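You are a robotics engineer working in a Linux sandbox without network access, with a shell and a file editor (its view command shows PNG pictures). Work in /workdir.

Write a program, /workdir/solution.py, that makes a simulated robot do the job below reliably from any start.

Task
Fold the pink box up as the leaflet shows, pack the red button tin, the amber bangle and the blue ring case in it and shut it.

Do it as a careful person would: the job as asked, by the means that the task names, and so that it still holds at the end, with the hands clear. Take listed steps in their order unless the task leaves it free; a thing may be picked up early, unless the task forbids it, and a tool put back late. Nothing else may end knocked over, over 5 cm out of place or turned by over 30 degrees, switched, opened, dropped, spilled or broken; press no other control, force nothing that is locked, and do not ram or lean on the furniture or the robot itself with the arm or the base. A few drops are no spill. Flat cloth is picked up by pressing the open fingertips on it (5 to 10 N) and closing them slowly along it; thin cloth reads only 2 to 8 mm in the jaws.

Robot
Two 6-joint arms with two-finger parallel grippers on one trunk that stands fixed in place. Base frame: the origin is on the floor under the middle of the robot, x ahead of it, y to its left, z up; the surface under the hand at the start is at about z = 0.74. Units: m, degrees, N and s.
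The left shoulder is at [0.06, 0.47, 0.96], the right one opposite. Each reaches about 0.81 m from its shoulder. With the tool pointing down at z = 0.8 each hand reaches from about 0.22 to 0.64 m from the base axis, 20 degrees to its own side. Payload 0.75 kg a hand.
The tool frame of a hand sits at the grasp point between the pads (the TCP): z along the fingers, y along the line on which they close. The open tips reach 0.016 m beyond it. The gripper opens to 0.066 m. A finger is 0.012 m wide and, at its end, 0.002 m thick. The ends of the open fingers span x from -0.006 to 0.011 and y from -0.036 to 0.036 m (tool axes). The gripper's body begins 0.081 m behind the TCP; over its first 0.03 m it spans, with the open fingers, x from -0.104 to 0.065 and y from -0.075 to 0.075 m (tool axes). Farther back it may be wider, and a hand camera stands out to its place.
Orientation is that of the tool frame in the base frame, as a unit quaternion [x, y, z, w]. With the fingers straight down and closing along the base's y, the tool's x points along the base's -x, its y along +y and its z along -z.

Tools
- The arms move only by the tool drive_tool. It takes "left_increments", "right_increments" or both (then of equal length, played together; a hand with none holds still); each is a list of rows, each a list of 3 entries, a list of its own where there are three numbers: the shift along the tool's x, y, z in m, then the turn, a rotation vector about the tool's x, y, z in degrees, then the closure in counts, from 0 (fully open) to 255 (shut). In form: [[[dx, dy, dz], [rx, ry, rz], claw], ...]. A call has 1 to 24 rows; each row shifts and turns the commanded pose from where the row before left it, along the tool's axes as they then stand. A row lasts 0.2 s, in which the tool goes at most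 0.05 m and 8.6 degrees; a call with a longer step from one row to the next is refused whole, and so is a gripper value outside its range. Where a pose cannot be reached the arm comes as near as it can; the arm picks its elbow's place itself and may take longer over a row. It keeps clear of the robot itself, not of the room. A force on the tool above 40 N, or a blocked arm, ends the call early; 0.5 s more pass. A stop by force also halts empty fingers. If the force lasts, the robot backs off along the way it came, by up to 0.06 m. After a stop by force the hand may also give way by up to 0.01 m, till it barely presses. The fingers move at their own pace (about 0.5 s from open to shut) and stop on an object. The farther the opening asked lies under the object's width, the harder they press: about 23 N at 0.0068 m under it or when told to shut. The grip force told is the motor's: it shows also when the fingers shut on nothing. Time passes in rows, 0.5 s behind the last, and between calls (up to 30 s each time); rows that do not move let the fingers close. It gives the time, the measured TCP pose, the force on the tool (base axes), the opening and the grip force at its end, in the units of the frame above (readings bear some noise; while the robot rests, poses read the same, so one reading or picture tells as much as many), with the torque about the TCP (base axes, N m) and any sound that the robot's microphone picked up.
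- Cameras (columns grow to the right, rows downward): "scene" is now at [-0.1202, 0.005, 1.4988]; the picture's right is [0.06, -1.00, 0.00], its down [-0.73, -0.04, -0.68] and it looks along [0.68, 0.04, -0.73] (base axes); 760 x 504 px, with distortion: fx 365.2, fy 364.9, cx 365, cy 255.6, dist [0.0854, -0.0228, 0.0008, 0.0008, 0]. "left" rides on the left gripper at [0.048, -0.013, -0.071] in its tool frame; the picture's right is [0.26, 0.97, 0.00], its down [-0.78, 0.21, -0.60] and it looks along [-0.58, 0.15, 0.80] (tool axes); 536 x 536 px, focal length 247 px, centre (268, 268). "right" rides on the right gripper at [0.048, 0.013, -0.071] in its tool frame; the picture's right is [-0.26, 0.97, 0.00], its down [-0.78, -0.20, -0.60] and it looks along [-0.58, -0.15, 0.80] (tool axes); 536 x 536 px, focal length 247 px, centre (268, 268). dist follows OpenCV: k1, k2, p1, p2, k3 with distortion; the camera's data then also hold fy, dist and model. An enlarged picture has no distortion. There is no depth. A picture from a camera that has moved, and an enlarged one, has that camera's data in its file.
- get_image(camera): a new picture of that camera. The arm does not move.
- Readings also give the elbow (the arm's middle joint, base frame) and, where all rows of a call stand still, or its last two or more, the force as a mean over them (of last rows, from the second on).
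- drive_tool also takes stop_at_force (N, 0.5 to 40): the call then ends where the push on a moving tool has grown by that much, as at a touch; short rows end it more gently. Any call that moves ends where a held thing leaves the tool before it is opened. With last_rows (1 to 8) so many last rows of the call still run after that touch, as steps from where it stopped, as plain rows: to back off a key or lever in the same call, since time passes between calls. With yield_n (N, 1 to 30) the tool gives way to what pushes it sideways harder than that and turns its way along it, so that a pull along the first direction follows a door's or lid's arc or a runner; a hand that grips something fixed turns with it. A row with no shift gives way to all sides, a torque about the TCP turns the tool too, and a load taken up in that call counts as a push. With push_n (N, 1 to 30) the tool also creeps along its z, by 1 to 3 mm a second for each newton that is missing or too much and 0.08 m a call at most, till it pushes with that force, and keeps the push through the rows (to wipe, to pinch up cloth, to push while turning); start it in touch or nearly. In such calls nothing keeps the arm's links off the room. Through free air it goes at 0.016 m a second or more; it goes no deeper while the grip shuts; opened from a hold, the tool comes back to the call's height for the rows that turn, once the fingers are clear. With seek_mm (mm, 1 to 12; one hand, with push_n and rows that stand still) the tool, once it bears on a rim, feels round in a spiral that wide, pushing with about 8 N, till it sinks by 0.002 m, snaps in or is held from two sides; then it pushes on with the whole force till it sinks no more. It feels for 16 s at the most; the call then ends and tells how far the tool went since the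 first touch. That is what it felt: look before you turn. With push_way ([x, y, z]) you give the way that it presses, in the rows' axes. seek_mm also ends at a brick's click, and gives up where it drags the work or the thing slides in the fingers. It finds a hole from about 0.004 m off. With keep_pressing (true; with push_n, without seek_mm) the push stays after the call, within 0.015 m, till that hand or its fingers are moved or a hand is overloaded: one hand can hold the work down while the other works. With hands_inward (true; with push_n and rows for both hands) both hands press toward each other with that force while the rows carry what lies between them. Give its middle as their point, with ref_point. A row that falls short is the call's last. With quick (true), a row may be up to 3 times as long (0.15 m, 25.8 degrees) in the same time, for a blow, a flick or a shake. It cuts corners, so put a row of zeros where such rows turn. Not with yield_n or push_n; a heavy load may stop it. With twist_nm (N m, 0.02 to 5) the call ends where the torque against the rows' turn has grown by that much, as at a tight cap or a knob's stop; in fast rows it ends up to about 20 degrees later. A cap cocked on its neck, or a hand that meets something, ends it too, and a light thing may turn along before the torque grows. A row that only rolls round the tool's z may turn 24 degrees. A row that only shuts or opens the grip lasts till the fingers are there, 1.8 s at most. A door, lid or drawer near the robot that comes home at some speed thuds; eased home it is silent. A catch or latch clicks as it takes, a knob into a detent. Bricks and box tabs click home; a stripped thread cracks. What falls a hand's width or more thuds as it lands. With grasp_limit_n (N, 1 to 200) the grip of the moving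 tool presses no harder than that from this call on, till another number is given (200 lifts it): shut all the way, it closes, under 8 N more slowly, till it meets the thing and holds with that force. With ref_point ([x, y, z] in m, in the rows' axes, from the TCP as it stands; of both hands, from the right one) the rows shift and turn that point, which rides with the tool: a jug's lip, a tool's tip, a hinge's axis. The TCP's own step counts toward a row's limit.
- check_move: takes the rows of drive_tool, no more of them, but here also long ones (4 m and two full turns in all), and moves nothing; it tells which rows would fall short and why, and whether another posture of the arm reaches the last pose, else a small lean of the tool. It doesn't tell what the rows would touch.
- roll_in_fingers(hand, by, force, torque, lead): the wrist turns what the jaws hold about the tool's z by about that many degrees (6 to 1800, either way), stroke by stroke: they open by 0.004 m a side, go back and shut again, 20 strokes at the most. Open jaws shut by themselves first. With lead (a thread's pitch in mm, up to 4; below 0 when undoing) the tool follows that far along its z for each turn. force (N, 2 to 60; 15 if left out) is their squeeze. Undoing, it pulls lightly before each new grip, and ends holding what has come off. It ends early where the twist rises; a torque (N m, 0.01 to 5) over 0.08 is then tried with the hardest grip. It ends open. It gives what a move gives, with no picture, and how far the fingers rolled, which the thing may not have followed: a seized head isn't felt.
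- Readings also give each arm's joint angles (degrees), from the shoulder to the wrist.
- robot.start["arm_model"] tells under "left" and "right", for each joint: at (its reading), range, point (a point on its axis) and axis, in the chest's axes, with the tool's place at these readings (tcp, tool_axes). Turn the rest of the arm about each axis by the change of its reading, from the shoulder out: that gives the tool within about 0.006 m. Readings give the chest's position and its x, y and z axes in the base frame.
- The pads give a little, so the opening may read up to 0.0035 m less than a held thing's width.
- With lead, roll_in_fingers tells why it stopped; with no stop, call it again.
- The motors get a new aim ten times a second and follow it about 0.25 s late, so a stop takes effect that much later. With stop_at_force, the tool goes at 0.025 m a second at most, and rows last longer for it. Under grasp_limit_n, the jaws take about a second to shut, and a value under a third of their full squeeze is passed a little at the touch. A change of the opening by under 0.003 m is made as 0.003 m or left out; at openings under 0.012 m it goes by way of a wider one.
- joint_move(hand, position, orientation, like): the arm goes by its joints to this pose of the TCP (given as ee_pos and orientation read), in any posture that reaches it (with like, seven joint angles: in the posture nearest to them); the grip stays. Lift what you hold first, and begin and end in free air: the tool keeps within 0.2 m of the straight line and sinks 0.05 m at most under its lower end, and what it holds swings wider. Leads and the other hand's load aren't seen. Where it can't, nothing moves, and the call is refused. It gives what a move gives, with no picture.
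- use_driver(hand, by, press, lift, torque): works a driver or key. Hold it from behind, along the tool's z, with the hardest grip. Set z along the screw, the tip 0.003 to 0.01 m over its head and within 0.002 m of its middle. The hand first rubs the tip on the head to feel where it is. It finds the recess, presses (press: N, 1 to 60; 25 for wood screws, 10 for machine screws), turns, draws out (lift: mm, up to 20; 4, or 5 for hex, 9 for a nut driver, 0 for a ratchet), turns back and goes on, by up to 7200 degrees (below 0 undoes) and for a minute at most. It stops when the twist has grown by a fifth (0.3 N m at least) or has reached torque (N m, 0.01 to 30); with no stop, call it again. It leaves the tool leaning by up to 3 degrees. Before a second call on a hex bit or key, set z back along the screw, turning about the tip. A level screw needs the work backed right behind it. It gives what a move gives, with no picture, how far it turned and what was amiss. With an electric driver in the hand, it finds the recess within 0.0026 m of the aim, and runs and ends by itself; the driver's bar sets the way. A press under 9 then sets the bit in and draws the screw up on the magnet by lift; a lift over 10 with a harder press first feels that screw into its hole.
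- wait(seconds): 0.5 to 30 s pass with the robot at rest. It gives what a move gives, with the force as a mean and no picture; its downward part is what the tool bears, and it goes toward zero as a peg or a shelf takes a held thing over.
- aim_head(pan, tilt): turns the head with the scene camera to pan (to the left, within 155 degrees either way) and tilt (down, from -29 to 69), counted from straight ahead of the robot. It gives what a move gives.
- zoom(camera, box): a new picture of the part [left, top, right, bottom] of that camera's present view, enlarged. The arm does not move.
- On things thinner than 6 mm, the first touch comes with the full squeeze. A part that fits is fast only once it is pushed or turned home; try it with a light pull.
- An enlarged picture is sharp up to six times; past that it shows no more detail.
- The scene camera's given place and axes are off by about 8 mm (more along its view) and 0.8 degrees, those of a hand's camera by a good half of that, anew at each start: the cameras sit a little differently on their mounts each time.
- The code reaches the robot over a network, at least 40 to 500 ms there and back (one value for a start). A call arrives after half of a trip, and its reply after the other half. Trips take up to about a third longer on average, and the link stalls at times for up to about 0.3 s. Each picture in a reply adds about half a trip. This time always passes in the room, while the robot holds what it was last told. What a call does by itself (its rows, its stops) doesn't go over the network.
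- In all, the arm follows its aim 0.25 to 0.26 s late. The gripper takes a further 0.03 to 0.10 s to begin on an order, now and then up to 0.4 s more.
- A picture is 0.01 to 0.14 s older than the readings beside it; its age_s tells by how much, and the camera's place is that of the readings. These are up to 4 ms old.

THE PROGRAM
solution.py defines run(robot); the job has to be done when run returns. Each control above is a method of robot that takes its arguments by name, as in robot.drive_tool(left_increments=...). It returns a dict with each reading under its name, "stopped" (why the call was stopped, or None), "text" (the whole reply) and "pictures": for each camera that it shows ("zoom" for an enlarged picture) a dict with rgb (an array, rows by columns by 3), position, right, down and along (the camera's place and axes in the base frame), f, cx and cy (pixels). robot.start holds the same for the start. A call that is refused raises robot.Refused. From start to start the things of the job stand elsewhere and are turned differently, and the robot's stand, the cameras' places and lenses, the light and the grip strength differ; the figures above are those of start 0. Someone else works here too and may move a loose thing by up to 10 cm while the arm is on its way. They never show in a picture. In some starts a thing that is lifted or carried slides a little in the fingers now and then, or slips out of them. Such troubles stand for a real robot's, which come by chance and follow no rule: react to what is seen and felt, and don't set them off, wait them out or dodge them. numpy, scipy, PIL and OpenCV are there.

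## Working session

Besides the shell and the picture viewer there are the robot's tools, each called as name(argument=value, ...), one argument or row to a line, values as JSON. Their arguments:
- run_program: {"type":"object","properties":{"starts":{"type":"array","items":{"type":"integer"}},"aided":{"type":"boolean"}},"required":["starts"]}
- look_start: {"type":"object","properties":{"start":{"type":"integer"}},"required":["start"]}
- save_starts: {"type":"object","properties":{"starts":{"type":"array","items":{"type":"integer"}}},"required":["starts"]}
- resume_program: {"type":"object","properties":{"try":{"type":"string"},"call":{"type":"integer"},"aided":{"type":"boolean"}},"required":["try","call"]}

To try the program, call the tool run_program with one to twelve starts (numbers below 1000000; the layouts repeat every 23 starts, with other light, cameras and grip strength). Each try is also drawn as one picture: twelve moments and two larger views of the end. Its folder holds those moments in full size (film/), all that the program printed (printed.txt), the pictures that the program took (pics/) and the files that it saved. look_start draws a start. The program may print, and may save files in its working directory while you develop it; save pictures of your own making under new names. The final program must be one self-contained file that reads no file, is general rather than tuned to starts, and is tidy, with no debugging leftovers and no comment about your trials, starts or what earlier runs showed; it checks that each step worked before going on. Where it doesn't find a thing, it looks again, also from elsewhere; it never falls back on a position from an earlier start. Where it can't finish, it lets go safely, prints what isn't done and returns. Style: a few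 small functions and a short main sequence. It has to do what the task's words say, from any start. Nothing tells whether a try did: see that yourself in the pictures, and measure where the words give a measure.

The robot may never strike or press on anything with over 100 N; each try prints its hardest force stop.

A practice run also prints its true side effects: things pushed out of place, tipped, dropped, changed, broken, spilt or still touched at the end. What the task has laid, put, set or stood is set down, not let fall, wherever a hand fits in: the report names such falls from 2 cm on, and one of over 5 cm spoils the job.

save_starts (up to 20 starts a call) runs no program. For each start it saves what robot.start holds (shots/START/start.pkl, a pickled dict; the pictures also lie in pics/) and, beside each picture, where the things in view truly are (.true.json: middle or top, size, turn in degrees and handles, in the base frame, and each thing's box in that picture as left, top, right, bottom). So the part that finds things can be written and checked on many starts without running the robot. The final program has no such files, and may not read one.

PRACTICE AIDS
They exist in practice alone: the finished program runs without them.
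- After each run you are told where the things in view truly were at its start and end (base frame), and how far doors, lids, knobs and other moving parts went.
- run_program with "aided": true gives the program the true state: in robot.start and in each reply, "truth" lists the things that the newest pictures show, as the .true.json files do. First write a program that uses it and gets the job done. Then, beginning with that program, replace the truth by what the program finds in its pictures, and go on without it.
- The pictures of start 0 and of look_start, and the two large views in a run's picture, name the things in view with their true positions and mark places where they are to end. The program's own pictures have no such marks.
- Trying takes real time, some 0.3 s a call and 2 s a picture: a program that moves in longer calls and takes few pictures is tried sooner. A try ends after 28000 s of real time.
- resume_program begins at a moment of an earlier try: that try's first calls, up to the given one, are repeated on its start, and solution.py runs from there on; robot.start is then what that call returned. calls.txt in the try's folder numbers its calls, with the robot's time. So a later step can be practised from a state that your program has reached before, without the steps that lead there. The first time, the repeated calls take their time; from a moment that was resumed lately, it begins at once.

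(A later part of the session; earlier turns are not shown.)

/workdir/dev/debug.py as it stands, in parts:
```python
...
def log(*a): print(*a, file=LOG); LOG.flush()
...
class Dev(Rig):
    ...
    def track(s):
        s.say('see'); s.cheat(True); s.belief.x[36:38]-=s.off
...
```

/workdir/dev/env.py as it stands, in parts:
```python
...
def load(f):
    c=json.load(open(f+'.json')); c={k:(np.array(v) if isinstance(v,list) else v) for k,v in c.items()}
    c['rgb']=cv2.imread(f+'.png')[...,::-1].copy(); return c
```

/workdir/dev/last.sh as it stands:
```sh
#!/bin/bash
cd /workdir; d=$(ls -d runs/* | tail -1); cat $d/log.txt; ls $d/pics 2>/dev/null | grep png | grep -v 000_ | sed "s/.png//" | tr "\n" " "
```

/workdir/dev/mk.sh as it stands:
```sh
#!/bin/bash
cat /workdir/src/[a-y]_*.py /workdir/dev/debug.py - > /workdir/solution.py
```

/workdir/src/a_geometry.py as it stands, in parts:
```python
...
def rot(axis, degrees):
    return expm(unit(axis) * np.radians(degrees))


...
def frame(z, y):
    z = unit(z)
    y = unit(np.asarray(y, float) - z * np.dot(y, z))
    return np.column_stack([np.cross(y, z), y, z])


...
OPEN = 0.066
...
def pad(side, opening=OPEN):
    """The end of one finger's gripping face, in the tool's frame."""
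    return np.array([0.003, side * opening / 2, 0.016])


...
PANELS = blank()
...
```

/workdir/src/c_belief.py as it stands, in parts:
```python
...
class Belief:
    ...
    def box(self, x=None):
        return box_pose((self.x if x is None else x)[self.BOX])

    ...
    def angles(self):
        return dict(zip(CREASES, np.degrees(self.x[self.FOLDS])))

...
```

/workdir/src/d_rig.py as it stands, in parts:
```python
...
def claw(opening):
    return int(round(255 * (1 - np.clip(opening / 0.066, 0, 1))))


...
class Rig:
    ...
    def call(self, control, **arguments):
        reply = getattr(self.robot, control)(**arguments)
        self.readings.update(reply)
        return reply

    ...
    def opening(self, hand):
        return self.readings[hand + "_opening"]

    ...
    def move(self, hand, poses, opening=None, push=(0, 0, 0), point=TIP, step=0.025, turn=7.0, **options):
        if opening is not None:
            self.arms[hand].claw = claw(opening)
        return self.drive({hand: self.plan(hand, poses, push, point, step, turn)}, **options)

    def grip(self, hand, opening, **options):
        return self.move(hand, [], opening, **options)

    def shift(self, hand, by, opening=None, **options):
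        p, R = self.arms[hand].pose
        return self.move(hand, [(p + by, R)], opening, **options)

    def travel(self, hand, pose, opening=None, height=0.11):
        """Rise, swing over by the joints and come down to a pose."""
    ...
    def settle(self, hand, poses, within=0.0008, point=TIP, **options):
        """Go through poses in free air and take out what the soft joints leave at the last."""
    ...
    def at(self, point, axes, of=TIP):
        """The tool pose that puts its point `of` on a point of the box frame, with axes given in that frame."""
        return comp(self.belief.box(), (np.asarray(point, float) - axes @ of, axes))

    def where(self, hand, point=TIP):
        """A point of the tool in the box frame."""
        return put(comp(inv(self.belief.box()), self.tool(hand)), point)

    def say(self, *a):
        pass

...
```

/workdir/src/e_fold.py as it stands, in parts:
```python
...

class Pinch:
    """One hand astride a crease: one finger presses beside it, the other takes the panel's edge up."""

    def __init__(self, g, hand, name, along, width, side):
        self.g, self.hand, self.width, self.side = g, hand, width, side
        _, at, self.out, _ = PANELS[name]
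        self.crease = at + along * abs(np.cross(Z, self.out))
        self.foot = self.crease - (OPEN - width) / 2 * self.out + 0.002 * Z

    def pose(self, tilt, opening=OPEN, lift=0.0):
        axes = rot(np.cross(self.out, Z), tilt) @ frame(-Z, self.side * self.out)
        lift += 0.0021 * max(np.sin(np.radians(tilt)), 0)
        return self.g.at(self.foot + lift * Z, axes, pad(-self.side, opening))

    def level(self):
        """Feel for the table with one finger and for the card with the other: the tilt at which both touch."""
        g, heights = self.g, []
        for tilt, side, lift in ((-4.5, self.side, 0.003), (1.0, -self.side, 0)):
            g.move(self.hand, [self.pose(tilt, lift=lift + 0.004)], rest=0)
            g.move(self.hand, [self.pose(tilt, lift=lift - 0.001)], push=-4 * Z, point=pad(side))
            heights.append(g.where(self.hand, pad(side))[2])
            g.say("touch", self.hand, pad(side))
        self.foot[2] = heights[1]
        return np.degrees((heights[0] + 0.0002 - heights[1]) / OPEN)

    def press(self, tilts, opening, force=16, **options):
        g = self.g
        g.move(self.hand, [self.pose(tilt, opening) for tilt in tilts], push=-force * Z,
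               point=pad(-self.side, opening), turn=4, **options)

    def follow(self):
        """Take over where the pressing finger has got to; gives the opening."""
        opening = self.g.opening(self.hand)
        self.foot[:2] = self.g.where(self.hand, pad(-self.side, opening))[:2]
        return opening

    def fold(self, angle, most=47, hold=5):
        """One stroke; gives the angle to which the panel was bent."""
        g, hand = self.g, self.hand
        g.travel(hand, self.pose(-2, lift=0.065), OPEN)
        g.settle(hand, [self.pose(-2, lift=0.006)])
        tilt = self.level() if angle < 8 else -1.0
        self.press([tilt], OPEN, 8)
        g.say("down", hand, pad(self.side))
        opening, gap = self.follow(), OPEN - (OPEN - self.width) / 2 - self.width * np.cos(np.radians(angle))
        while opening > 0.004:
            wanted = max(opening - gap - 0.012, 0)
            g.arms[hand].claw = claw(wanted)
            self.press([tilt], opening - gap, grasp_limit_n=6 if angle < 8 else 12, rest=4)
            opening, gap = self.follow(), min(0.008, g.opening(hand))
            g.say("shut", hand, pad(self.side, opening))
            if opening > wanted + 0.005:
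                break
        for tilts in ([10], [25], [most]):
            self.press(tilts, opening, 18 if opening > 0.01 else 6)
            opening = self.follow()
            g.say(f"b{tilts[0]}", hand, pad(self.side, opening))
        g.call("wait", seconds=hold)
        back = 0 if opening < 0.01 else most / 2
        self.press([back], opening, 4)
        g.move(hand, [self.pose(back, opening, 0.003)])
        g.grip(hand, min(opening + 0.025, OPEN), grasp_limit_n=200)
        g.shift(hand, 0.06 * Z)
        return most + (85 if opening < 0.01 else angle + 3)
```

View /workdir/start0/pics/000_scene.png

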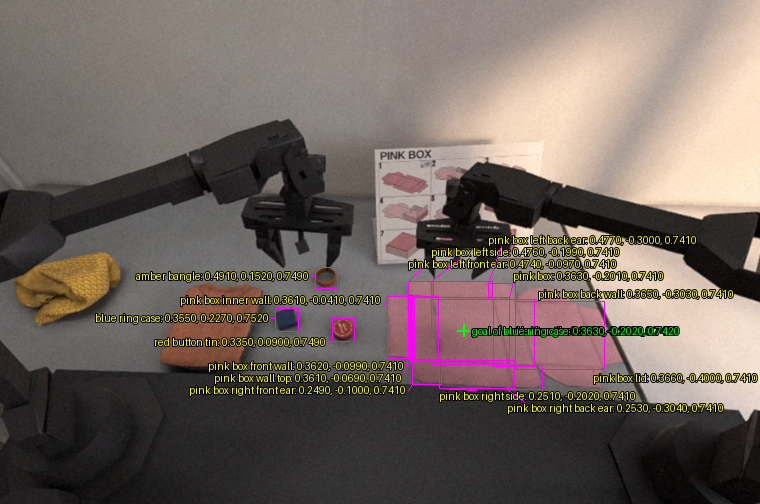

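View /workdir/pics/leaf.png

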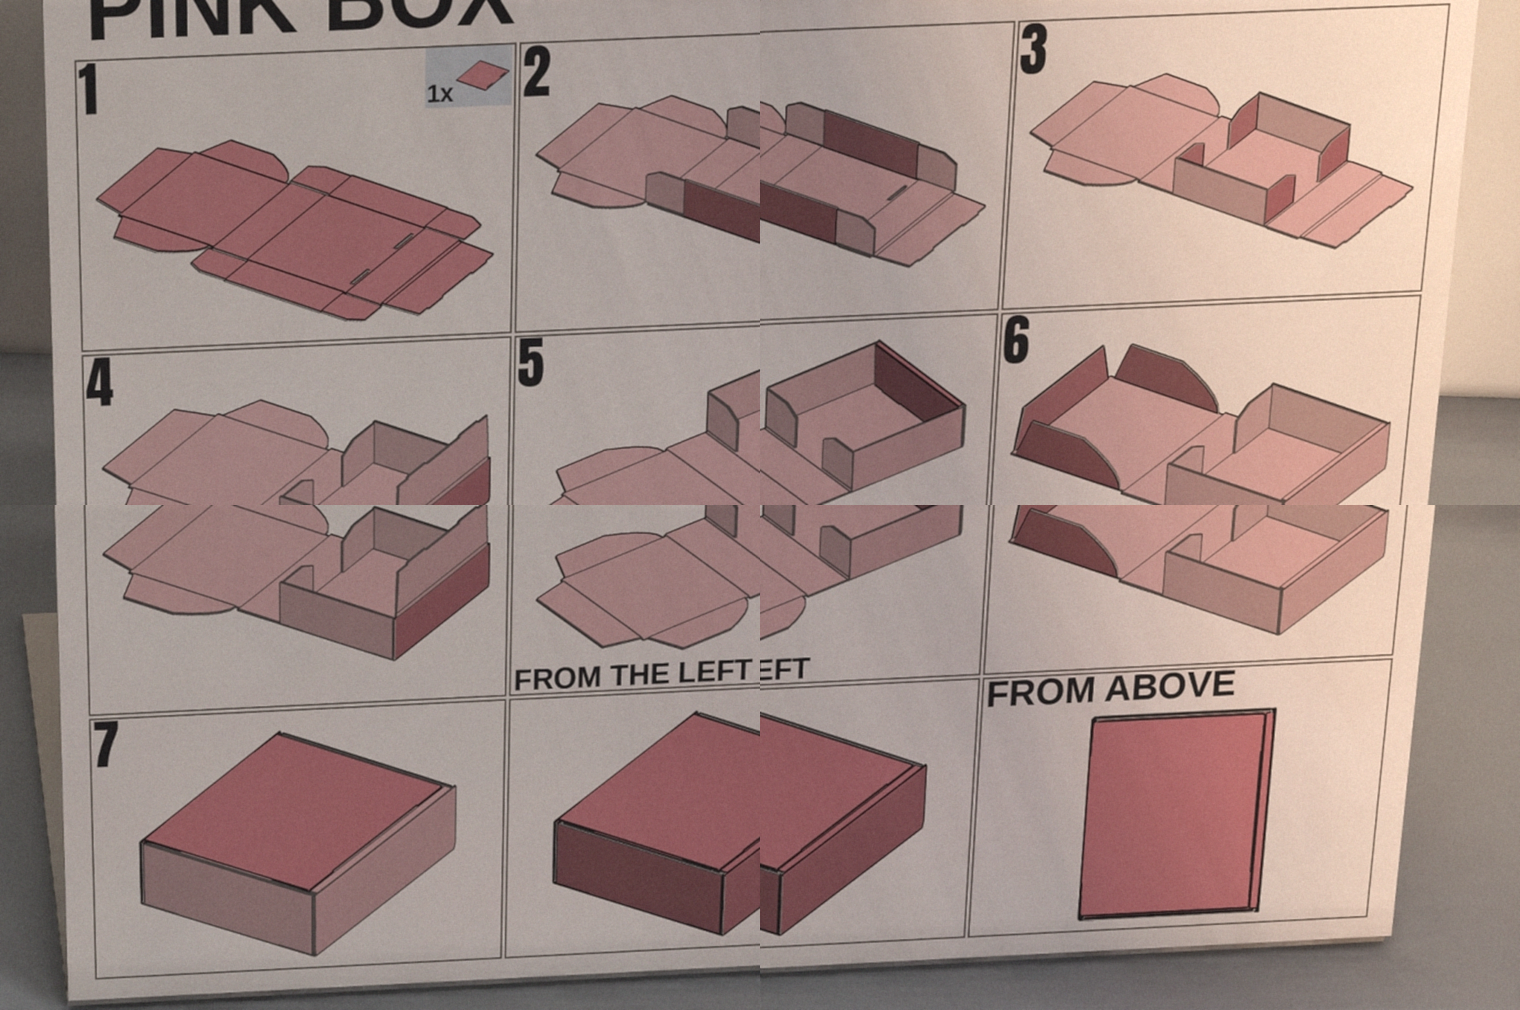

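```bash
cd /workdir && cat runs/026_start5/log.txt | head -90; echo; cat runs/020_start5/log.txt | head -60; ls runs/020_start5 dev/old
```

```text
19 cal[488, 257, 194, 162, 255, 243, 243]  box[-4  1  1]0 
== mark cal call 19 t 42.1
22 pressed l [ -3.6 161.6   2.1] F[-7.  5. 16.] op0/25  box[-4  1  1]0 
22 pressed r [  -3.2 -201.2    1.1] F[-3. -1. 14.] op0/26  box[-4  1  1]0 
23 slid    l [-86.2  36.8   1.4] F[-1.  7.  9.] op0/26  box[ -68 -103    1]2 
23 slid    r [ -79.5 -326.3    1.3] F[3. 3. 4.] op0/26  box[ -68 -103    1]2 
25 see      box[22 20  1]0 
== mark slid call 26 t 63.6
31 touch   r [143.4 -20.8  -1.5] F[-4. -3. 11.] op65/0  box[-4  1  1]0 
33 touch   r [ 79.5 -21.5   0.9] F[-0. -1. 12.] op66/0  box[-4  1  1]0 
34 down    r [145.4 -21.3  -1.4] F[-4. -4. 13.] op66/1  box[-4  1  1]0 
35 shut    r [139.4 -21.   -0.9] F[ 1.  1. 25.] op59/7  box[-3  1  1]0 
36 b10     r [127.1 -21.6   8.9] F[ 0.  2. 12.] op47/0  box[-3  1  1]0 
37 b25     r [120.9 -23.6  20.5] F[ 6.  4. 11.] op46/0  box[-4  0  1]0 
   TEXT 38 right hand out of reach, approached as far as the arm can: row 3 (row 3: joint 6 at its end (1 is at the shoulder); short by 0.002 m and 3.0 degrees)
38 b47     r [119.2 -23.4  24.1] F[ 5.  3. 10.] op46/0  box[-4  0  1]0 
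43 see      box[-5  0  1]0 
50 touch   r [144.1 -20.4  -1.5] F[-0. -1. 12.] op65/0  box[-4  1  1]0 
   STOP 52 stopped in row 2 (right hand): the force on the tool passed its limit at 40 N (the readings are from after the
52 touch   r [ 79.5 -22.1   1. ] F[-2. -1.  0.] op66/0  box[-4  1  1]0 
53 down    r [146.9 -20.   -0.4] F[-4. -2.  1.] op66/0  box[-4  1  1]0 
54 shut    r [139.9 -19.8  -0.6] F[-2. -1. 15.] op56/6  box[-3  1  1]0 
55 b10     r [132.  -20.2   9.1] F[1. 1. 8.] op48/0  box[-2  1  1]0 
56 b25     r [126.6 -22.4  21.1] F[4. 4. 5.] op47/0  box[-3  0  1]0 
   TEXT 57 right hand out of reach, approached as far as the arm can: row 3 (row 3: joint 6 at its end (1 is at the shoulder); short by 0.003 m and 3.0 degrees)
57 b47     r [124.7 -22.3  25.1] F[2. 2. 5.] op47/0  box[-3  0  1]0 
62 see      box[-4 -1  1]0 
71 touch   r [142.9 -20.5  -1.6] F[-3. -3.  9.] op66/0  box[-4  1  1]0 
73 touch   r [ 78.2 -21.7   1.1] F[-1. -2. 10.] op66/0  box[-4  1  1]0 
74 down    r [144.5 -20.9  -1.3] F[-6. -5. 11.] op66/0  box[-4  2  1]0 
75 shut    r [140.5 -20.9  -0.8] F[ 5.  4. 22.] op60/6  box[-2  2  1]0 
76 b10     r [129.5 -22.    9.3] F[ 1.  0. 11.] op48/0  box[-4  1  1]0 
77 b25     r [123.9 -23.7  21.1] F[ 5.  5. 10.] op47/0  box[-5  1  1]-1 
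   TEXT 78 right hand out of reach, approached as far as the arm can: row 3 (row 3: joint 6 at its end (1 is at the shoulder); short by 0.003 m and 3.0 degrees)
78 b47     r [122.  -23.8  24.8] F[ 4.  4. 10.] op47/0  box[-5  1  1]-1 
83 see      box[-6  0  1]-1 
92 touch   r [143.4 -20.3  -1.4] F[-2. -2. 11.] op66/0  box[-4  1  1]0 
94 touch   r [ 78.5 -20.8   1. ] F[ 0. -0. 15.] op66/0  box[-4  1  1]0 
95 down    r [144.5 -20.4  -1.3] F[-5. -4. 13.] op66/0  box[-4  1  1]0 
96 shut    r [139.4 -20.3  -0.4] F[ 2.  2. 23.] op60/6  box[-4  2  1]0 
97 b10     r [137.3 -20.6  11.5] F[ 5.  5. 12.] op59/5 far=14 box[-4  2  1]0 
98 b25     r [121.5 -22.2  20.2] F[ 2.  3. 11.] op46/0  box[-4  1  1]0 
   TEXT 99 right hand out of reach, approached as far as the arm can: row 2 (row 2: joint 6 at its end (1 is at the shoulder); short by 0.002 m and 3.0 degrees)
99 b47     r [119.7 -22.1  23.7] F[ 2.  2. 10.] op46/0  box[-4  1  1]0 
104 see      box[-4  1  1]0 
109 pressed l [  1.6 162.3   1.5] F[-4.  4.  8.] op0/23  box[-4  1  1]0 
109 pressed r [  -3.  -201.7    1.3] F[-0. -1. 10.] op0/26  box[-4  1  1]0 
110 slid    l [ 25.6 146.    1.7] F[-1.  2.  2.] op0/23  box[13 -8  1]2 
110 slid    r [  25.2 -212.9    1. ] F[-6.  0.  8.] op0/26  box[13 -8  1]2 
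112 see      box[-9  7  1]1 
   TEXT 117 right hand out of reach, approached as far as the arm can: row 1 (row 1: the arm would meet the robot's body; short by 0.015 m and 1.0 degrees)
117 touch   r [-143.1  -20.1    3.1] F[ 3.  3. -2.] op66/0  box[-4  1  1]0 
119 touch   r [-77.9 -16.7  13. ] F[0. 1. 1.] op66/0  box[-4  1  1]0 
120 down    r [-144.9  -19.1   10.9] F[ 2.  3. -2.] op66/0  box[-4  1  1]0 
   TEXT 121 right hand out of reach, approached as far as the arm can: row 1 (row 1: the arm would meet the robot's body; short by 0.003 m and 1.0 degrees)
121 shut    r [-140.5  -20.9   11.1] F[-0.  0.  0.] op54/0  box[-4  1  1]0 
122 b10     r [-140.1  -21.3   28.2] F[-2. -3.  1.] op48/0  box[-4  1  1]0 
123 b25     r [-133.9  -20.6   38. ] F[-2. -2. -0.] op48/0  box[-4  1  1]0 
124 b47     r [-116.7  -20.7   46.4] F[-2. -3.  1.] op48/0  box[-4  1  1]0 
129 see      box[-4  1  1]0 
   TEXT 135 right hand out of reach, approached as far as the arm can: row 1 (row 1: the arm would meet the robot's body; short by 0.014 m and 1.0 degrees)
135 touch   r [-143.2  -20.7    3.2] F[ 3.  3. -1.] op66/0  box[-4  1  1]0 
137 touch   r [-77.6 -17.6  12.3] F[0. 1. 2.] op66/0  box[-4  1  1]0 
138 down    r [-145.5  -19.8    9.9] F[ 2.  2. -2.] op66/0  box[-4  1  1]0 
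   TEXT 139 right hand out of reach, approached as far as the arm can: row 1 (row 1: the arm would meet the robot's body; short by 0.004 m and 1.0 degrees)
139 shut    r [-139.1  -22.2   10.1] F[1. 1. 0.] op51/0  box[-4  1  1]0 
140 shut    r [-129.3  -22.3   14.6] F[ 2.  3. -2.] op33/0  box[-4  1  1]0 
141 shut    r [-116.7  -21.    18.5] F[-0.  1. -3.] op12/0  box[-4  1  1]0 
142 shut    r [-108.8  -19.1   21.2] F[-1.  0. -2.] op0/0  box[-4  1  1]0 
143 b10     r [-105.8  -12.    27.5] F[-2. -2.  0.] op0/0  box[-4  1  1]0 
144 b25     r [-101.    -5.5   28. ] F[-2. -2.  1.] op0/0  box[-4  1  1]0 
145 b47     r [-96.3   0.4  25.8] F[-3. -2.  1.] op0/0  box[-4  1  1]0 
150 see      box[-4  1  1]0 
   TEXT 158 right hand out of reach, approached as far as the arm can: row 1 (row 1: the arm would meet the robot's body; short by 0.014 m and 1.0 degrees)
158 touch   r [-142.9  -19.8    2.9] F[ 2.  2. -1.] op66/0  box[-4  1  1]0 
160 touch   r [-77.2 -16.9  12.5] F[1. 0. 2.] op66/0  box[-4  1  1]0 
161 down    r [-145.2  -19.4   10.5] F[ 1.  2. -3.] op66/0  box[-4  1  1]0 
   TEXT 162 right hand out of reach, approached as far as the arm can: row 1 (row 1: the arm would meet the robot's body; short by 0.004 m and 1.0 degrees)
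162 shut    r [-137.1  -22.    11.2] F[0. 1. 1.] op48/0  box[-4  1  1]0 
163 shut    r [-127.4  -22.2   14.9] F[ 1.  3. -2.] op29/0  box[-4  1  1]0 
164 shut    r [-116.7  -21.9   18.5] F[-1. -0. -2.] op12/0  box[-4  1  1]0 
165 shut    r [-108.3  -20.    21.3] F[ 1. -0. -2.] op0/0  box[-4  1  1]0 
166 b10     r [-105.1  -12.5   28.4] F[-1. -3.  0.] op0/0  box[-4  1  1]0 
167 b25     r [-100.    -5.9   28.2] F[-3. -1. -0.] op0/0  box[-4  1  1]0 
168 b47     r [-94.4   0.2  26.2] F[-3. -2.  1.] op0/0  box[-4  1  1]0 
173 see      box[-4  1  1]0 
   TEXT 182 right hand out of reach, approached as far as the arm can: row 1 (row 1: the arm would meet the robot's body; short by 0.013 m and 1.0 degrees)
182 touch   r [-143.2  -19.1    3.7] F[ 3.  3. -0.] op66/0  box[-4  1  1]0 
184 touch   r [-78.1 -16.2  11.7] F[-0.  1.  0.] op66/0  box[-4  1  1]0 
185 down    r [-145.1  -19.8   11.1] F[ 1.  2. -2.] op66/0  box[-4  1  1]0 

21 over    r [-142.8  -40.3    2.7] F[0. 1. 1.] op66/0  box[-3  1  1]0 
22 down    r [-143.6  -42.1   -1.3] F[ 1. -1. 12.] op66/0  box[-3  1  1]0 
22 down    r [-77.7 -42.    1.5] F[ 1. -1. 12.] op66/0  box[-3  1  1]0 
23 shut    r [-139.4  -41.6   -1.1] F[-2. -1. 11.] op55/6  box[-5  1  1]0 
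23 shut    r [-84.3 -40.9   1.2] F[-2. -1. 11.] op55/6  box[-5  1  1]0 
24 b-2     r [-139.4  -41.7   -0.7] F[ 2.  1. 22.] op55/6  box[-5  1  1]0 
25 b0      r [-139.1  -41.7    1.6] F[-1. -3. 20.] op55/6 near=2.9 box[-5  1  1]0 
26 b3      r [-138.8  -41.6    4.3] F[-2. -3. 21.] op55/6 near=5.9 box[-5  1  1]0 
27 b6      r [-138.5  -41.8    6.9] F[-2. -2. 22.] op55/5 near=8.9 box[-5  1  1]0 
28 b10     r [-138.2  -41.4   10.5] F[-2. -5. 23.] op55/5 near=13 box[-5  1  1]0 
29 b15     r [-136.7  -41.6   14.8] F[-3. -5. 23.] op54/7 near=18 box[-5  1  1]0 
30 b20     r [-135.2  -41.4   18.8] F[-5. -6. 23.] op54/6 near=23 box[-5  1  1]0 
31 b25     r [-133.1  -41.4   23. ] F[-6. -8. 25.] op54/5 near=28 box[-5  1  1]0 
32 b30     r [-130.8  -41.2   27. ] F[-6. -7. 26.] op54/4 near=33 box[-5  2  1]0 
33 b35     r [-128.3  -41.2   30.7] F[-8. -9. 27.] op53/6 near=38 box[-4  2  1]0 
34 b40     r [-125.1  -41.    34.1] F[-7. -9. 30.] op53/4 near=43 box[-4  2  1]0 
35 b45     r [-121.8  -40.7   37.4] F[ -8. -10.  30.] op53/6 near=48 box[-4  2  1]0 
   TEXT 36 right hand out of reach, approached as far as the arm can: row 1 (row 1: joint 2 at its end (1 is at the shoulder); short by 0.003 m and 4.0 degrees)
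36 b50     r [-121.2  -40.6   37.9] F[-7. -8. 29.] op53/5 near=48 box[-4  2  1]0 
37 b40     r [-127.7  -40.6   30.7] F[-0.  2. 18.] op52/5 near=38 box[-4  2  1]0 
38 b30     r [-132.3  -40.6   23.4] F[ 1.  4. 16.] op52/5 near=28 box[-4  2  1]0 
39 b20     r [-135.7  -40.7   15.4] F[ 3.  7. 12.] op53/6 near=18 box[-4  2  1]0 
40 b10     r [-137.9  -41.4    6.5] F[ 3.  6. 11.] op50/5 near=10 box[-4  2  4]0 2
   STOP 41 stopped in row 3 (right hand): the held thing left the tool; the commanded pose is now the measured one
41 b0      r [-138.8  -41.6   -1.2] F[-1. -2.  3.] op47/4 near=8.9 back=2.6 nW=1.1 box[-5  2 14]0 9
43 off     r [-114.1  -36.2   58.2] F[-1.  1. -2.] op66/0 near=17 nW=1.1 box[5 2 1]0 
== mark end call 43 t 85.5
dev/old:
lib0.py
lib1.py
lib2.py
lib3.py
lib4.py

runs/020_start5:
calls.txt
film
film.png
log.txt
printed.txt
solution.py
state_end.pkl
```

```bash
cd /workdir && sed -n '/^def main/,$p' runs/020_start5/solution.py; echo ------; sed -n '/^def main/,$p' runs/025_start5/solution.py; cat runs/025_start5/log.txt | head -50; echo -----;  sed -n '/^def main/,$p' runs/026_start5/solution.py
```

```text
def main(g):
    h='right'; v=-40; op=0.066
    def P(b,u,z,op): return g.at(mm(u,v,z),aim(b,180,180),pad(-1,op))
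    g.move(h,[P(-2.5,-76.5,40,op)]); g.settle(h,[P(-2.5,-76.5,6,op)]); g.say('over',h,pad(1))
    g.move(h,[P(-2.5,-76.5,2.5,op)],push=-5*Z,point=pad(0.3)); g.say('down',h,pad(1)); g.say('down',h,pad(-1))
    g.grip(h,0,grasp_limit_n=7,rest=2); op=g.opening(h); g.say('shut',h,pad(1,op)); g.say('shut',h,pad(-1,op))
    u=put(comp(inv(g.belief.box()),g.tool(h)),pad(-1,op))[0]*1000
    for b in (-2,0,3,6,10,15,20,25,30,35,40,45,50,40,30,20,10,0):
        g.move(h,[P(b,u,2,op)],push=-18*Z,point=pad(-1,op)); op=g.opening(h); g.say(f'b{b}',h,pad(1,op))
        if op<0.04: break
    g.grip(h,0.066); g.shift(h,0.05*Z,rest=2); g.say('off',h)
------
def main(g):
    h='right'; v=-212; U=-82.3
    def P(b,u,z,op): return g.at(mm(u,v,z),aim(b,180,180),pad(-1,op))
    g.move(h,[g.at(mm(-100,v,80),aim(0,0,180))])
    for k in range(3):
        op=0.066; u0=U+(16 if k==0 else 12)
        g.move(h,[P(-2,u0,60,op)],op); g.settle(h,[P(-2,u0,6,op)])
        g.move(h,[P(-2,u0,2.5,op)],push=-3*Z,point=pad(0.3 if k==0 else -1)); g.say('down',h,pad(-1))
        if k: g.move(h,[P(-1,u0,2,op)],push=-12*Z,point=pad(-1))
        g.grip(h,0,grasp_limit_n=7 if k==0 else 12,rest=3); op=g.opening(h); g.say('shut',h,pad(-1,op))
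        for b in (0,10,20,30,40,47):
            u=put(comp(inv(g.belief.box()),g.tool(h)),pad(-1,op))[0]*1000
            g.move(h,[P(b,u,2,op)],push=-12*Z,point=pad(-1,op)); op=g.opening(h); g.say(f'b{b}',h,pad(-1,op))
        for t in (3,3,6): g.call('wait',seconds=t)
        g.move(h,[P(47,u,2,op)],0.066,push=-3*Z,point=pad(-1,op),grasp_limit_n=200) if 0 else None
        g.move(h,[P(30,u,2,op)],push=-8*Z,point=pad(-1,op)); g.say('b30',h,pad(-1,op))
        g.move(h,[P(20,u,12,op)],0.066,grasp_limit_n=200); g.move(h,[P(0,u0,60,0.066)]); g.say('off',h)
        g.track()
24 down    r [ -66.4 -212.7    1.3] F[ 1. -0.  4.] op66/0  box[-3  1  1]0 
25 shut    r [ -69.1 -212.5    1.5] F[-0. -2.  7.] op59/7  box[-4  1  1]0 
26 b0      r [ -70.2 -212.4    1.1] F[-3. -4. 17.] op57/10 nW=3.3 box[-4  1  1]0 
27 b10     r [ -70.2 -212.5    1.3] F[-3. -2. 17.] op57/8 nW=16 box[-4  1  1]0 
28 b20     r [ -72.1 -212.7    1.3] F[-4. -4. 18.] op54/7 nW=28 box[-4  1  1]0 
29 b30     r [ -73.  -212.9    1.7] F[-6. -4. 21.] op52/6 nW=39 box[-4  1  1]0 
30 b40     r [ -77.  -213.5    2. ] F[1. 1. 6.] op28/0 nW=16 box[-5  0  1]0 
31 b47     r [ -86.2 -215.7    2.3] F[-2. -2.  1.] op0/24 nW=16 box[-6  0  1]0 
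35 b30     r [ -80.1 -212.8    1.2] F[-2. -2. 13.] op0/23 nW=16 box[-1  2  1]0 
37 off     r [ -99.1 -212.    59.5] F[ 3.  3. -1.] op66/0 nW=16 box[18  8  1]2 
40 down    r [ -71.3 -213.1    1.5] F[-0.  0.  6.] op66/0 nW=16 box[-3  1  1]0 
42 shut    r [ -75.7 -213.4    1.1] F[ 1. -2. 17.] op50/9 nW=16 box[-5  1  1]0 
43 b0      r [ -76.  -213.2    1.4] F[-3. -4. 18.] op50/10 nW=17 box[-5  1  1]0 
44 b10     r [ -75.7 -213.3    1.4] F[-3. -3. 18.] op50/10 nW=29 box[-5  1  1]0 
45 b20     r [ -80.9 -212.7    1.7] F[-6. -4. 18.] op44/7 nW=39 box[-4  1  1]0 
46 b30     r [ -83.2 -212.4    1.5] F[-6. -4. 22.] op41/10 nW=47 box[-3  1  1]0 
47 b40     r [ -83.2 -212.4    1.8] F[-6. -6. 24.] op40/10 nW=57 box[-3  1  1]0 
48 b47     r [ -82.9 -212.6    1.9] F[-8. -5. 27.] op40/10 nW=64 box[-3  1  1]0 
52 b30     r [ -83.8 -212.4    2.2] F[-2. -0. 13.] op40/10 nW=47 box[-3  1  1]0 
54 off     r [-103.2 -211.9   58.2] F[ 4.  2. -2.] op66/0 nW=36 box[2 4 1]1 
59 down    r [ -71.3 -212.1    1.3] F[ 1. -0.  6.] op66/0 nW=36 box[-3  1  1]0 
61 shut    r [ -93.3 -213.5    1.3] F[ 4. -0. 10.] op9/5 nW=78 box[-15   0   1]-1 
62 b0      r [ -96.7 -213.4    1.2] F[-3. -4. 17.] op2/14 nW=89 box[-16   0   1]-1 
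63 b10     r [ -96.8 -213.6    1.3] F[-4. -4. 17.] op2/14 nW=97 box[-16   0   1]-1 
64 b20     r [ -96.5 -213.6    1.1] F[-6. -5. 22.] op2/14 nW=104 box[-16   0   1]-1 
65 b30     r [ -96.3 -213.8    1.2] F[-10.  -7.  23.] op2/14 nW=112 box[-16   0   1]-1 
66 b40     r [ -92.1 -211.8    1.1] F[-10.  -6.  26.] op6/14 nW=116 fW=0.6 box[-12   2   1]-1 
67 b47     r [ -90.8 -211.     1.3] F[-7. -4. 23.] op3/10 nW=128 fW=0.6 box[-12   3   1]0 
71 b30     r [ -89.8 -210.9    1.7] F[3. 3. 9.] op2/11 nW=119 fW=0.6 box[-12   3   1]0 
73 off     r [-102.6 -211.6   58.5] F[ 3.  2. -2.] op66/0 nW=78 fW=0.6 box[3 8 1]2 
== mark end call 73 t 176.5
-----
def main(g):
    calibrate(g)
    slide(g,{'left':mm(0,160,2),'right':mm(0,-200,2)},np.array([0.33,-0.14,0.0])); g.track(); g.park('left'); g.mark('slid')
    for name,s in (('far',1),('near',1)):
        for k in range(4):
            a=g.belief.angles[name]
            if a>70: break
            Pinch(g,'right',name,-0.02,0.052,s).fold(a); g.track()
        if name=='far':
            slide(g,{'left':mm(0,160,2),'right':mm(0,-200,2)},np.array([0.375,-0.14,0.0])); g.track(); g.park('left')
```

```bash
cd /workdir && sed -n '/^def main/,$p' runs/022_start5/solution.py; cat runs/022_start5/log.txt | head -40; python3 -c "
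import json
t=json.load(open('shots/5/pics/000_scene.true.json'))
for x in (t if isinstance(t,list) else t.get('things',t)): print({k:v for k,v in x.items() if k not in('box',)})
" | cut -c1-330
```

```text
def main(g):
    g.track()
    h='right'; g.move(h,[g.at(mm(-120,-40,70),aim(0,0,180))]); g.anchor(h)
    h='left'; T=g.at(mm(-20,165,5),aim(32,-90,180),pad(0))
    g.move(h,[(T[0]+0.04*Z,T[1])]); g.settle(h,[(T[0]+0.004*Z,T[1])]); g.move(h,[T],push=-8*Z,rest=2); g.say('hold',h)
    h='right'; v=0; R=aim(10,0,180); F=pad(1)
    def P(a,r=0.052,low=0.014):
        d=rot(Y,a)@-X
        return g.at(mm(-86.3,v,1)+r*d-low*Z,R,F)
    g.move(h,[g.at(mm(-145,v,40),R,F),g.at(mm(-143,v,3),R,F),g.at(mm(-131,v,3),R,F)]); g.say('under',h,F)
    last=20
    for a in (40,60,80,100,120,135):
        g.move(h,[P(x,0.047,0.01) for x in np.arange(last,a+1,5)],rest=2); g.say(f'a{a}',h,F)
        last=max(a-50,15); g.move(h,[P(x,0.047,0.01) for x in np.arange(a,last-1,-5)],rest=2); g.say(f' back',h,F)
    g.call('wait',seconds=20); g.say('wait'); g.snap()
51 hold    l [-20.8 167.2   5.2] F[-1.  0. 16.] op66/0 near=17 nW=1.1 box[-3  1  1]0 
52 under   r [-131.8   -0.6    2.5] F[-3. -4.  1.] op66/0 near=18 nW=1.1 box[-3  1  1]0 
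53 a40     r [-127.2   -0.    17.9] F[-1.  0. -3.] op66/0 near=32 back=-1.2 nW=1.1 box[-3  1  3]0 1
54  back   r [-130.8    0.     2.7] F[0. 1. 2.] op66/0 near=23 nW=1.1 box[-3  1  1]0 
55 a60     r [-119.     3.3   30.1] F[-4. -5. -0.] op66/0 near=46 inner=1.1 top=1.0 back=-1.6 nW=1.1 box[-3  1  6]0 2
56  back   r [-130.3    0.2    2.9] F[0. 1. 1.] op66/0 near=23 nW=1.1 front=-0.6 box[-3  1  2]0 
57 a80     r [-105.1    3.9   35.5] F[-5. -5.  1.] op66/0 near=64 back=-1.5 nW=1.1 box[-2  1  3]0 1
58  back   r [-126.4    0.2   14.4] F[1. 1. 1.] op66/0 near=31 nW=1.1 front=-0.8 box[-2  1  2]0 
59 a100    r [-88.7   4.8  36.3] F[-5. -5.  1.] op66/0 near=84 nW=1.1 box[-2  1  1]0 
60  back   r [-115.9   -0.6   25.8] F[ 3.  5. -2.] op66/0 near=49 nW=1.1 box[-2  1  1]0 
61 a120    r [-70.8   4.4  33.5] F[-5. -4.  2.] op66/0 near=113 nW=1.1 box[-2  1  1]0 
62  back   r [-101.7   -1.3   34. ] F[ 3.  5. -1.] op66/0 near=68 nW=1.1 box[-2  1  1]0 
63 a135    r [-59.8   2.9  26.2] F[-4. -4.  3.] op66/0 near=134 nW=1.1 box[-2  1  1]0 
64  back   r [-91.1  -0.8  36.6] F[ 3.  6. -1.] op66/0 near=81 nW=1.1 box[-2  1  1]0 
65 wait    near=81 nW=1.1 box[-2  1  1]0 
== mark end call 66 t 163.7
{'name': 'pink box', 'centre': [0.416, -0.016, 0.741], 'size': [0.172, 0.151, 0.002], 'yaw': 178.0, 'tilt': 0, 'foot_top_z': [0.74, 0.742]}
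{'name': 'red button tin', 'centre': [0.443, 0.259, 0.749], 'size': [0.052, 0.052, 0.019], 'yaw': -97.0, 'tilt': 0, 'foot_top_z': [0.74, 0.759]}
{'name': 'pink box inside', 'top': [0.416, -0.017, 0.742], 'size': [0.146, 0.116], 'yaw': 178.0}
{'name': 'amber bangle', 'centre': [0.56, 0.279, 0.749], 'size': [0.058, 0.058, 0.018], 'yaw': -93.0, 'tilt': 0, 'foot_top_z': [0.74, 0.758]}
{'name': 'blue ring case', 'centre': [0.59, 0.191, 0.752], 'size': [0.045, 0.045, 0.024], 'yaw': 130.0, 'tilt': 0, 'foot_top_z': [0.74, 0.764]}
{'name': 'pink box right side', 'centre': [0.303, -0.012, 0.741], 'moves': 'turns', 'axis': [0.03, 1.0, 0.0], 'pivot': [0.329, -0.013, 0.741], 'now': -0.0, 'shut_open': [90.0, 0.0]}
{'name': 'pink box right back ear', 'centre': [0.3, -0.114, 0.741], 'handles': [[0.304, -0.136, 0.741]], 'moves': 'turns', 'axis': [-1.0, 0.03, 0.0], 'pivot': [0.3, -0.085, 0.741], 'now': 0.0, 'shut_open': [90.0, 0.0]}
{'name': 'pink box inner wall', 'centre': [0.421, 0.144, 0.741], 'handles': [[0.421, 0.162, 0.741]], 'moves': 'turns', 'axis': [1.0, -0.03, 0.0], 'pivot': [0.42, 0.118, 0.741], 'now': -0.0, 'shut_open': [90.0, 0.0]}
{'name': 'small folded orange t-shirt', 'centre': [0.44, 0.485, 0.771], 'size': [0.189, 0.229, 0.021], 'yaw': -89.0, 'tilt': 0, 'foot_top_z': [0.758, 0.783]}
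{'name': 'pink box wall top', 'centre': [0.42, 0.115, 0.741], 'moves': 'turns', 'axis': [1.0, -0.03, 0.0], 'pivot': [0.42, 0.112, 0.741], 'now': -0.0, 'shut_open': [90.0, 0.0]}
{'name': 'pink box right front ear', 'centre': [0.307, 0.09, 0.741], 'handles': [[0.311, 0.112, 0.741]], 'moves': 'turns', 'axis': [1.0, -0.03, 0.0], 'pivot': [0.305, 0.06, 0.741], 'now': -0.0, 'shut_open': [90.0, 0.0]}
{'name': 'pink box back wall', 'centre': [0.412, -0.118, 0.741], 'moves': 'turns', 'axis': [-1.0, 0.03, 0.0], 'pivot': [0.413, -0.091, 0.741], 'now': -0.0, 'shut_open': [90.0, 0.0]}
{'name': 'pink box right lid wing', 'centre': [0.307, -0.215, 0.741], 'handles': [[0.29, -0.227, 0.741]], 'moves': 'turns', 'axis': [0.03, 1.0, 0.0], 'pivot': [0.327, -0.213, 0.741], 'now': 0.0, 'shut_open': [90.0, 0.0]}
{'name': 'small folded blue t-shirt', 'centre': [0.443, 0.489, 0.75], 'size': [0.189, 0.229, 0.021], 'yaw': -91.0, 'tilt': 0, 'foot_top_z': [0.738, 0.762]}
{'name': 'pink box front wall', 'centre': [0.419, 0.086, 0.741], 'moves': 'turns', 'axis': [1.0, -0.03, 0.0], 'pivot': [0.418, 0.06, 0.741], 'now': -0.0, 'shut_open': [90.0, 0.0]}
{'name': 'pink box lid', 'centre': [0.409, -0.215, 0.741], 'moves': 'turns', 'axis': [-1.0, 0.03, 0.0], 'pivot': [0.412, -0.144, 0.741], 'now': 0.0, 'shut_open': [90.0, 0.0]}
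```

```bash
cd /workdir && cp runs/026_start5/state_slid.pkl dev/state.pkl && dev/mk.sh <<'E'
def main(g):
    h='right'
    def trial(tag,limit,press,bias,tilts,b0=-2.5,turn=7,v=-0.02,land=5):
        p=Pinch(g,h,'far',v,0.048,-1); B=pad(-1); out=g.belief.box()[1]@p.out
        g.travel(h,p.pose(b0,lift=0.02),OPEN,height=0.02); g.settle(h,[p.pose(b0,lift=0.005)])
        g.move(h,[p.pose(b0,lift=0.0005)],push=-land*Z,point=pad(-0.3)); g.say(tag,h,B)
        g.grip(h,0,grasp_limit_n=limit,rest=2); op=p.follow(); g.say(' shut',h,pad(-1,op))
        for b in tilts:
            g.move(h,[p.pose(b,op)],push=-press*Z-bias*out,point=pad(1,op),turn=turn); op=g.opening(h); g.say(f' b{b}',h,pad(-1,op))
            if op<0.045: break
        g.move(h,[p.pose(-1,op)],push=-8*Z,point=pad(1,op)); g.grip(h,OPEN); g.move(h,[p.pose(-1,lift=0.01)]); g.track()
    trial('T1',7,18,0,(-2,0,3,6,10))
    trial('T2',7,18,0,(-2,10),turn=4)
    trial('T3',7,18,5,(-2,10),turn=4)
    trial('T4',11,22,0,(-2,10),turn=4)
    trial('T5',7,18,0,(-2,10),turn=1)
    trial('T6',7,18,-4,(-2,10),turn=1)
E
```

```text
(no output)
```

resume_program(
  try="026_start5",
  call=26,
  aided=true,
)

```text
start 5: the program ran to its end; ended at 212 s after 70 calls; force stops 0; side effects: none; picture: runs/027_start5/film.png
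truly, at the start (base frame, m): pink box middle [0.416, -0.016, 0.741], turned 178.0 degrees; red button tin middle [0.443, 0.259, 0.749], turned -97.0 degrees; pink box inside top [0.416, -0.017, 0.742], turned 178.0 degrees; amber bangle middle [0.56, 0.279, 0.749], turned -93.0 degrees; blue ring case middle [0.59, 0.191, 0.752], turned 130.0 degrees; pink box right side middle [0.303, -0.012, 0.741], turned to -0.0 degrees (shut 90.0, open 0.0); pink box right back ear middle [0.3, -0.114, 0.741], turned to 0.0 degrees (shut 90.0, open 0.0); pink box inner wall middle [0.421, 0.144, 0.741], turned to -0.0 degrees (shut 90.0, open 0.0); small folded orange t-shirt middle [0.44, 0.485, 0.771], turned -89.0 degrees; pink box wall top middle [0.42, 0.115, 0.741], turned to -0.0 degrees (shut 90.0, open 0.0); pink box right front ear middle [0.307, 0.09, 0.741], turned to -0.0 degrees (shut 90.0, open 0.0); pink box back wall middle [0.412, -0.118, 0.741], turned to -0.0 degrees (shut 90.0, open 0.0); pink box right lid wing middle [0.307, -0.215, 0.741], turned to 0.0 degrees (shut 90.0, open 0.0); small folded blue t-shirt middle [0.443, 0.489, 0.75], turned -91.0 degrees; pink box front wall middle [0.419, 0.086, 0.741], turned to -0.0 degrees (shut 90.0, open 0.0); pink box lid middle [0.409, -0.215, 0.741], turned to 0.0 degrees (shut 90.0, open 0.0)
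truly, at the end (base frame, m): pink box middle [0.402, -0.122, 0.741], turned -178.0 degrees; red button tin middle [0.443, 0.259, 0.749], turned -97.0 degrees; pink box inside top [0.402, -0.124, 0.743], turned -178.0 degrees; amber bangle middle [0.56, 0.279, 0.749], turned -93.0 degrees; blue ring case middle [0.59, 0.191, 0.752], turned 130.0 degrees; pink box left side middle [0.515, -0.118, 0.741], turned to -0.0 degrees (shut 90.0, open 0.0); pink box left back ear middle [0.518, -0.219, 0.741], turned to 0.1 degrees (shut 90.0, open 0.0); pink box left front ear middle [0.51, -0.016, 0.741], turned to 0.1 degrees (shut 90.0, open 0.0); pink box back wall middle [0.406, -0.224, 0.741], turned to -0.0 degrees (shut 90.0, open 0.0); pink box front wall middle [0.398, -0.02, 0.741], turned to 0.0 degrees (shut 90.0, open 0.0); pink box wall top middle [0.397, 0.009, 0.741], turned to -0.0 degrees (shut 90.0, open 0.0); pink box left lid wing middle [0.512, -0.321, 0.741], turned to 0.1 degrees (shut 90.0, open 0.0); pink box inner wall middle [0.396, 0.037, 0.741], turned to 0.1 degrees (shut 90.0, open 0.0); pink box lid middle [0.41, -0.322, 0.741], turned to 0.0 degrees (shut 90.0, open 0.0); pink box right side middle [0.289, -0.127, 0.741], turned to 0.0 degrees (shut 90.0, open 0.0); pink box right back ear middle [0.294, -0.228, 0.741], turned to 0.0 degrees (shut 90.0, open 0.0)
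truly, parts that move: pink box right side turns from 90 (shut) to 0 (open) degrees: -0 at the start, -0 to -0 on the way, 0 at the end; pink box right back ear turns from 90 (shut) to 0 (open) degrees: 0 at the start, 0 to 0 on the way, 0 at the end; pink box inner wall turns from 90 (shut) to 0 (open) degrees: -0 at the start, -0 to 0.1 on the way, 0.1 at the end; pink box wall top turns from 90 (shut) to 0 (open) degrees: -0 at the start, -0.1 to -0 on the way, -0 at the end; pink box right front ear turns from 90 (shut) to 0 (open) degrees: -0 at the start, -0 to -0 on the way, 0 at the end; pink box back wall turns from 90 (shut) to 0 (open) degrees: -0 at the start, -0 to -0 on the way, -0 at the end; pink box right lid wing turns from 90 (shut) to 0 (open) degrees: 0 at the start, 0 to 0 on the way, 0 at the end; pink box front wall turns from 90 (shut) to 0 (open) degrees: -0 at the start, -0 to 0.1 on the way, 0 at the end
```

```bash
cd /workdir && dev/last.sh
```

```text
30 T1      r [141.5 -21.5  -1.8] F[-3. -2. 14.] op65/0  box[-4  1  1]0 
31  shut   r [138.9 -21.7  -1.4] F[ 3.  2. 12.] op55/6  box[-3  1  1]0 
32  b-2    r [139.2 -21.8  -1. ] F[ 1.  1. 27.] op55/6  box[-3  1  1]0 
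33  b0     r [139.2 -21.8   1.2] F[ 4.  4. 14.] op55/6 far=2.9 box[-3  1  1]0 
34  b3     r [139.1 -21.4   4.1] F[ 6.  5. 11.] op55/5 far=6.0 box[-4  1  1]0 
35  b6     r [138.4 -21.8   7. ] F[ 7.  6. 11.] op55/5 far=9.0 box[-4  1  1]0 
36  b10    r [126.1 -23.4   8. ] F[-1.  0. 14.] op42/0  box[-5  0  1]0 
39 see      box[9 2 1]0 
44 T2      r [141.2 -20.7  -1.5] F[ 0. -1. 13.] op66/0  box[-4  1  1]0 
45  shut   r [136.  -21.4  -1.4] F[2. 0. 9.] op51/9  box[-6  1  1]0 
46  b-2    r [136.3 -21.4  -1.1] F[ 2.  2. 25.] op51/9  box[-6  1  1]0 
47  b10    r [121.8 -21.9   7.1] F[-1.  1. 13.] op36/0  box[-7  0  1]0 
50 see      box[9 0 1]2 
55 T3      r [142.7 -21.8  -1.5] F[-0.  1. 10.] op65/0  box[-4  1  1]0 
56  shut   r [136.5 -22.9  -1.4] F[ 4.  2. 13.] op50/6  box[-6  0  1]-1 
57  b-2    r [136.2 -23.1  -1.3] F[11.  3. 24.] op50/5  box[-6  0  1]-1 
58  b10    r [128.5 -24.4   8.4] F[ 7.  2. 14.] op50/4 far=11 box[-13   0   1]-1 
61 see      box[-17  -1   1]-1 
67 T4      r [142.2 -21.3  -1.6] F[-3. -2. 11.] op66/0  box[-4  1  1]0 
68  shut   r [135.9 -22.6  -1.3] F[ 3.  1. 11.] op49/9  box[-6  0  1]0 
69  b-2    r [136.2 -22.6  -0.6] F[ 2.  3. 31.] op49/10  box[-6  0  1]0 
70  b10    r [115.9 -23.7   5.3] F[-3.  0. 19.] op27/1  box[-6  0  1]0 
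73 see      box[12  1  1]2 
79 T5      r [143.3 -22.   -1.7] F[-3. -2. 11.] op66/0  box[-4  1  1]0 
80  shut   r [139.2 -21.8  -1.2] F[ 2.  1. 11.] op56/5  box[-3  1  1]0 
81  b-2    r [139.5 -21.9  -1. ] F[ 2.  2. 25.] op56/5  box[-3  1  1]0 
82  b10    r [119.4 -22.8   6.3] F[-2.  1. 15.] op34/2  box[-3  0  1]-1 
85 see      box[11  1  1]0 
90 T6      r [141.8 -20.2  -1.7] F[ 1. -0. 12.] op66/0  box[-4  1  1]0 
91  shut   r [138.8 -20.2  -1.6] F[4. 3. 9.] op56/6  box[-3  1  1]0 
92  b-2    r [139.5 -19.8  -1. ] F[-6. -1. 28.] op56/7  box[-3  1  1]0 
93  b10    r [130.5 -20.6   9.2] F[-3.  1.  8.] op44/0  box[0 1 1]0 
96 see      box[2 1 1]-1 
== mark end call 96 t 211.4
```

```bash
cd /workdir && python3 - <<'E'
s=open('src/e_fold.py').read()
i=s.index('class Pinch:')
s=s[:i]+'''class Pinch:
    """One hand astride a crease: one finger presses beside it, the other takes the panel up by its edge."""

    def __init__(self, g, hand, name, along, width, side, squeeze=11, force=20):
        self.g, self.hand, self.name, self.width, self.side = g, hand, name, width, side
        self.squeeze, self.force, self.flat, self.height = squeeze, force, None, 0.002
        _, at, self.out, _ = PANELS[name]
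        self.crease = at + along * abs(np.cross(Z, self.out))
        self.foot, self.opening = self.crease, OPEN

    def pose(self, tilt, opening=OPEN, lift=0.0):
        axes = rot(np.cross(self.out, Z), tilt) @ frame(-Z, self.side * self.out)
        lift += self.height + 0.0021 * max(np.sin(np.radians(tilt)), 0)
        return self.g.at(self.foot + lift * Z, axes, pad(-self.side, opening))

    def press(self, tilt, opening, force, **options):
        self.g.move(self.hand, [self.pose(tilt, opening)], push=-force * Z, point=pad(-self.side, opening),
                    turn=3, **options)
        self.opening = self.g.opening(self.hand)
        self.foot = self.g.where(self.hand, pad(-self.side, self.opening)) * [1, 1, 0]

    def level(self):
        """Feel for the table with one finger and for the card with the other: the tilt at which both touch."""
        g, hand, outer = self.g, self.hand, pad(self.side)
        g.move(hand, [self.pose(-4.5, lift=0.0015)], push=-3 * Z, point=outer, step=0.002)
        table = g.where(hand, outer)[2]
        g.say("table", hand, outer)
        self.press(0, OPEN, self.force)
        g.say("card", hand, outer)
        self.height = g.where(hand, pad(-self.side))[2]
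        return np.degrees((table - g.where(hand, outer)[2]) / OPEN)

    def shut(self, tilt, least, ahead=0.0):
        """Close the jaws step by step about the pressing finger, till they stall or reach the least opening."""
        while True:
            before, wanted = self.opening, max(self.opening - 0.011, least)
            self.g.arms[self.hand].claw = claw(wanted)
            self.press(tilt, max(before - ahead, wanted), self.force, grasp_limit_n=self.squeeze, rest=2)
            self.g.say(f" b{tilt:.1f}", self.hand, pad(self.side, self.opening))
            ahead = before - self.opening
            if ahead < 0.007 or wanted == least:
                return

    def stroke(self, angle, most=46, goal=136, hold=6):
        """Bend the panel on from where it rests; gives the angle that it should rest at afterwards."""
        g, hand = self.g, self.hand
        gap = min(OPEN - 0.004 - self.width * np.cos(np.radians(angle)) - angle / 15000, self.width + 0.005)
        self.foot, self.opening = self.crease - gap * self.out, OPEN
        g.travel(hand, self.pose(-2, lift=0.065), OPEN)
        if self.flat is None:
            g.settle(hand, [self.pose(-4.5, lift=0.008)])
            self.flat = self.level()
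        else:
            g.settle(hand, [self.pose(self.flat, lift=0.005)])
        tilt = self.flat + min(angle / 6, 2)
        self.press(tilt, OPEN, self.force, step=0.002)
        g.say("down", hand, pad(self.side))
        self.shut(tilt, gap + 0.002, 0.004)
        for tilt in [t for t in (4, 12, 22, 34) if t < most] + [most]:
            self.shut(tilt, gap * np.cos(np.radians(tilt)) + 0.002)
        if goal > most + 92:
            self.shut(most, gap * np.sin(np.radians(goal)) / np.sin(np.radians(goal - most)))
        g.call("wait", seconds=hold)
        g.say("held")
        across = (self.opening - (self.crease - self.foot) @ self.out * np.cos(np.radians(most))) / self.width
        bent = most + (np.degrees(np.arccos(max(across, -0.5))) if across < 0.6 else angle + 3)
        back = max(0.56 * bent - (bent - most), 0)
        opening = max(self.opening, gap + 0.002)
        g.arms[hand].claw = claw(opening)
        self.press(back, opening, 8)
        g.move(hand, [self.pose(back, self.opening, 0.002)])
        g.say("eased", hand, pad(self.side, self.opening))
        g.grip(hand, min(self.opening + 0.025, OPEN))
        g.shift(hand, 0.06 * Z)
        return 0.56 * bent
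'''
open('src/e_fold.py','w').write(s)
E
dev/mk.sh <<'E'
def main(g):
    for name,v,w,goal in (('far',-0.02,0.052,136),('far wing',-0.214,0.0443,160)):
        p=Pinch(g,'right',name,v,w,-1)
        for k in range(4):
            a=g.belief.angles[name]
            if a>74: break
            log('expect',p.stroke(a,goal=goal)); g.track()
E
```

```text
(no output)
```

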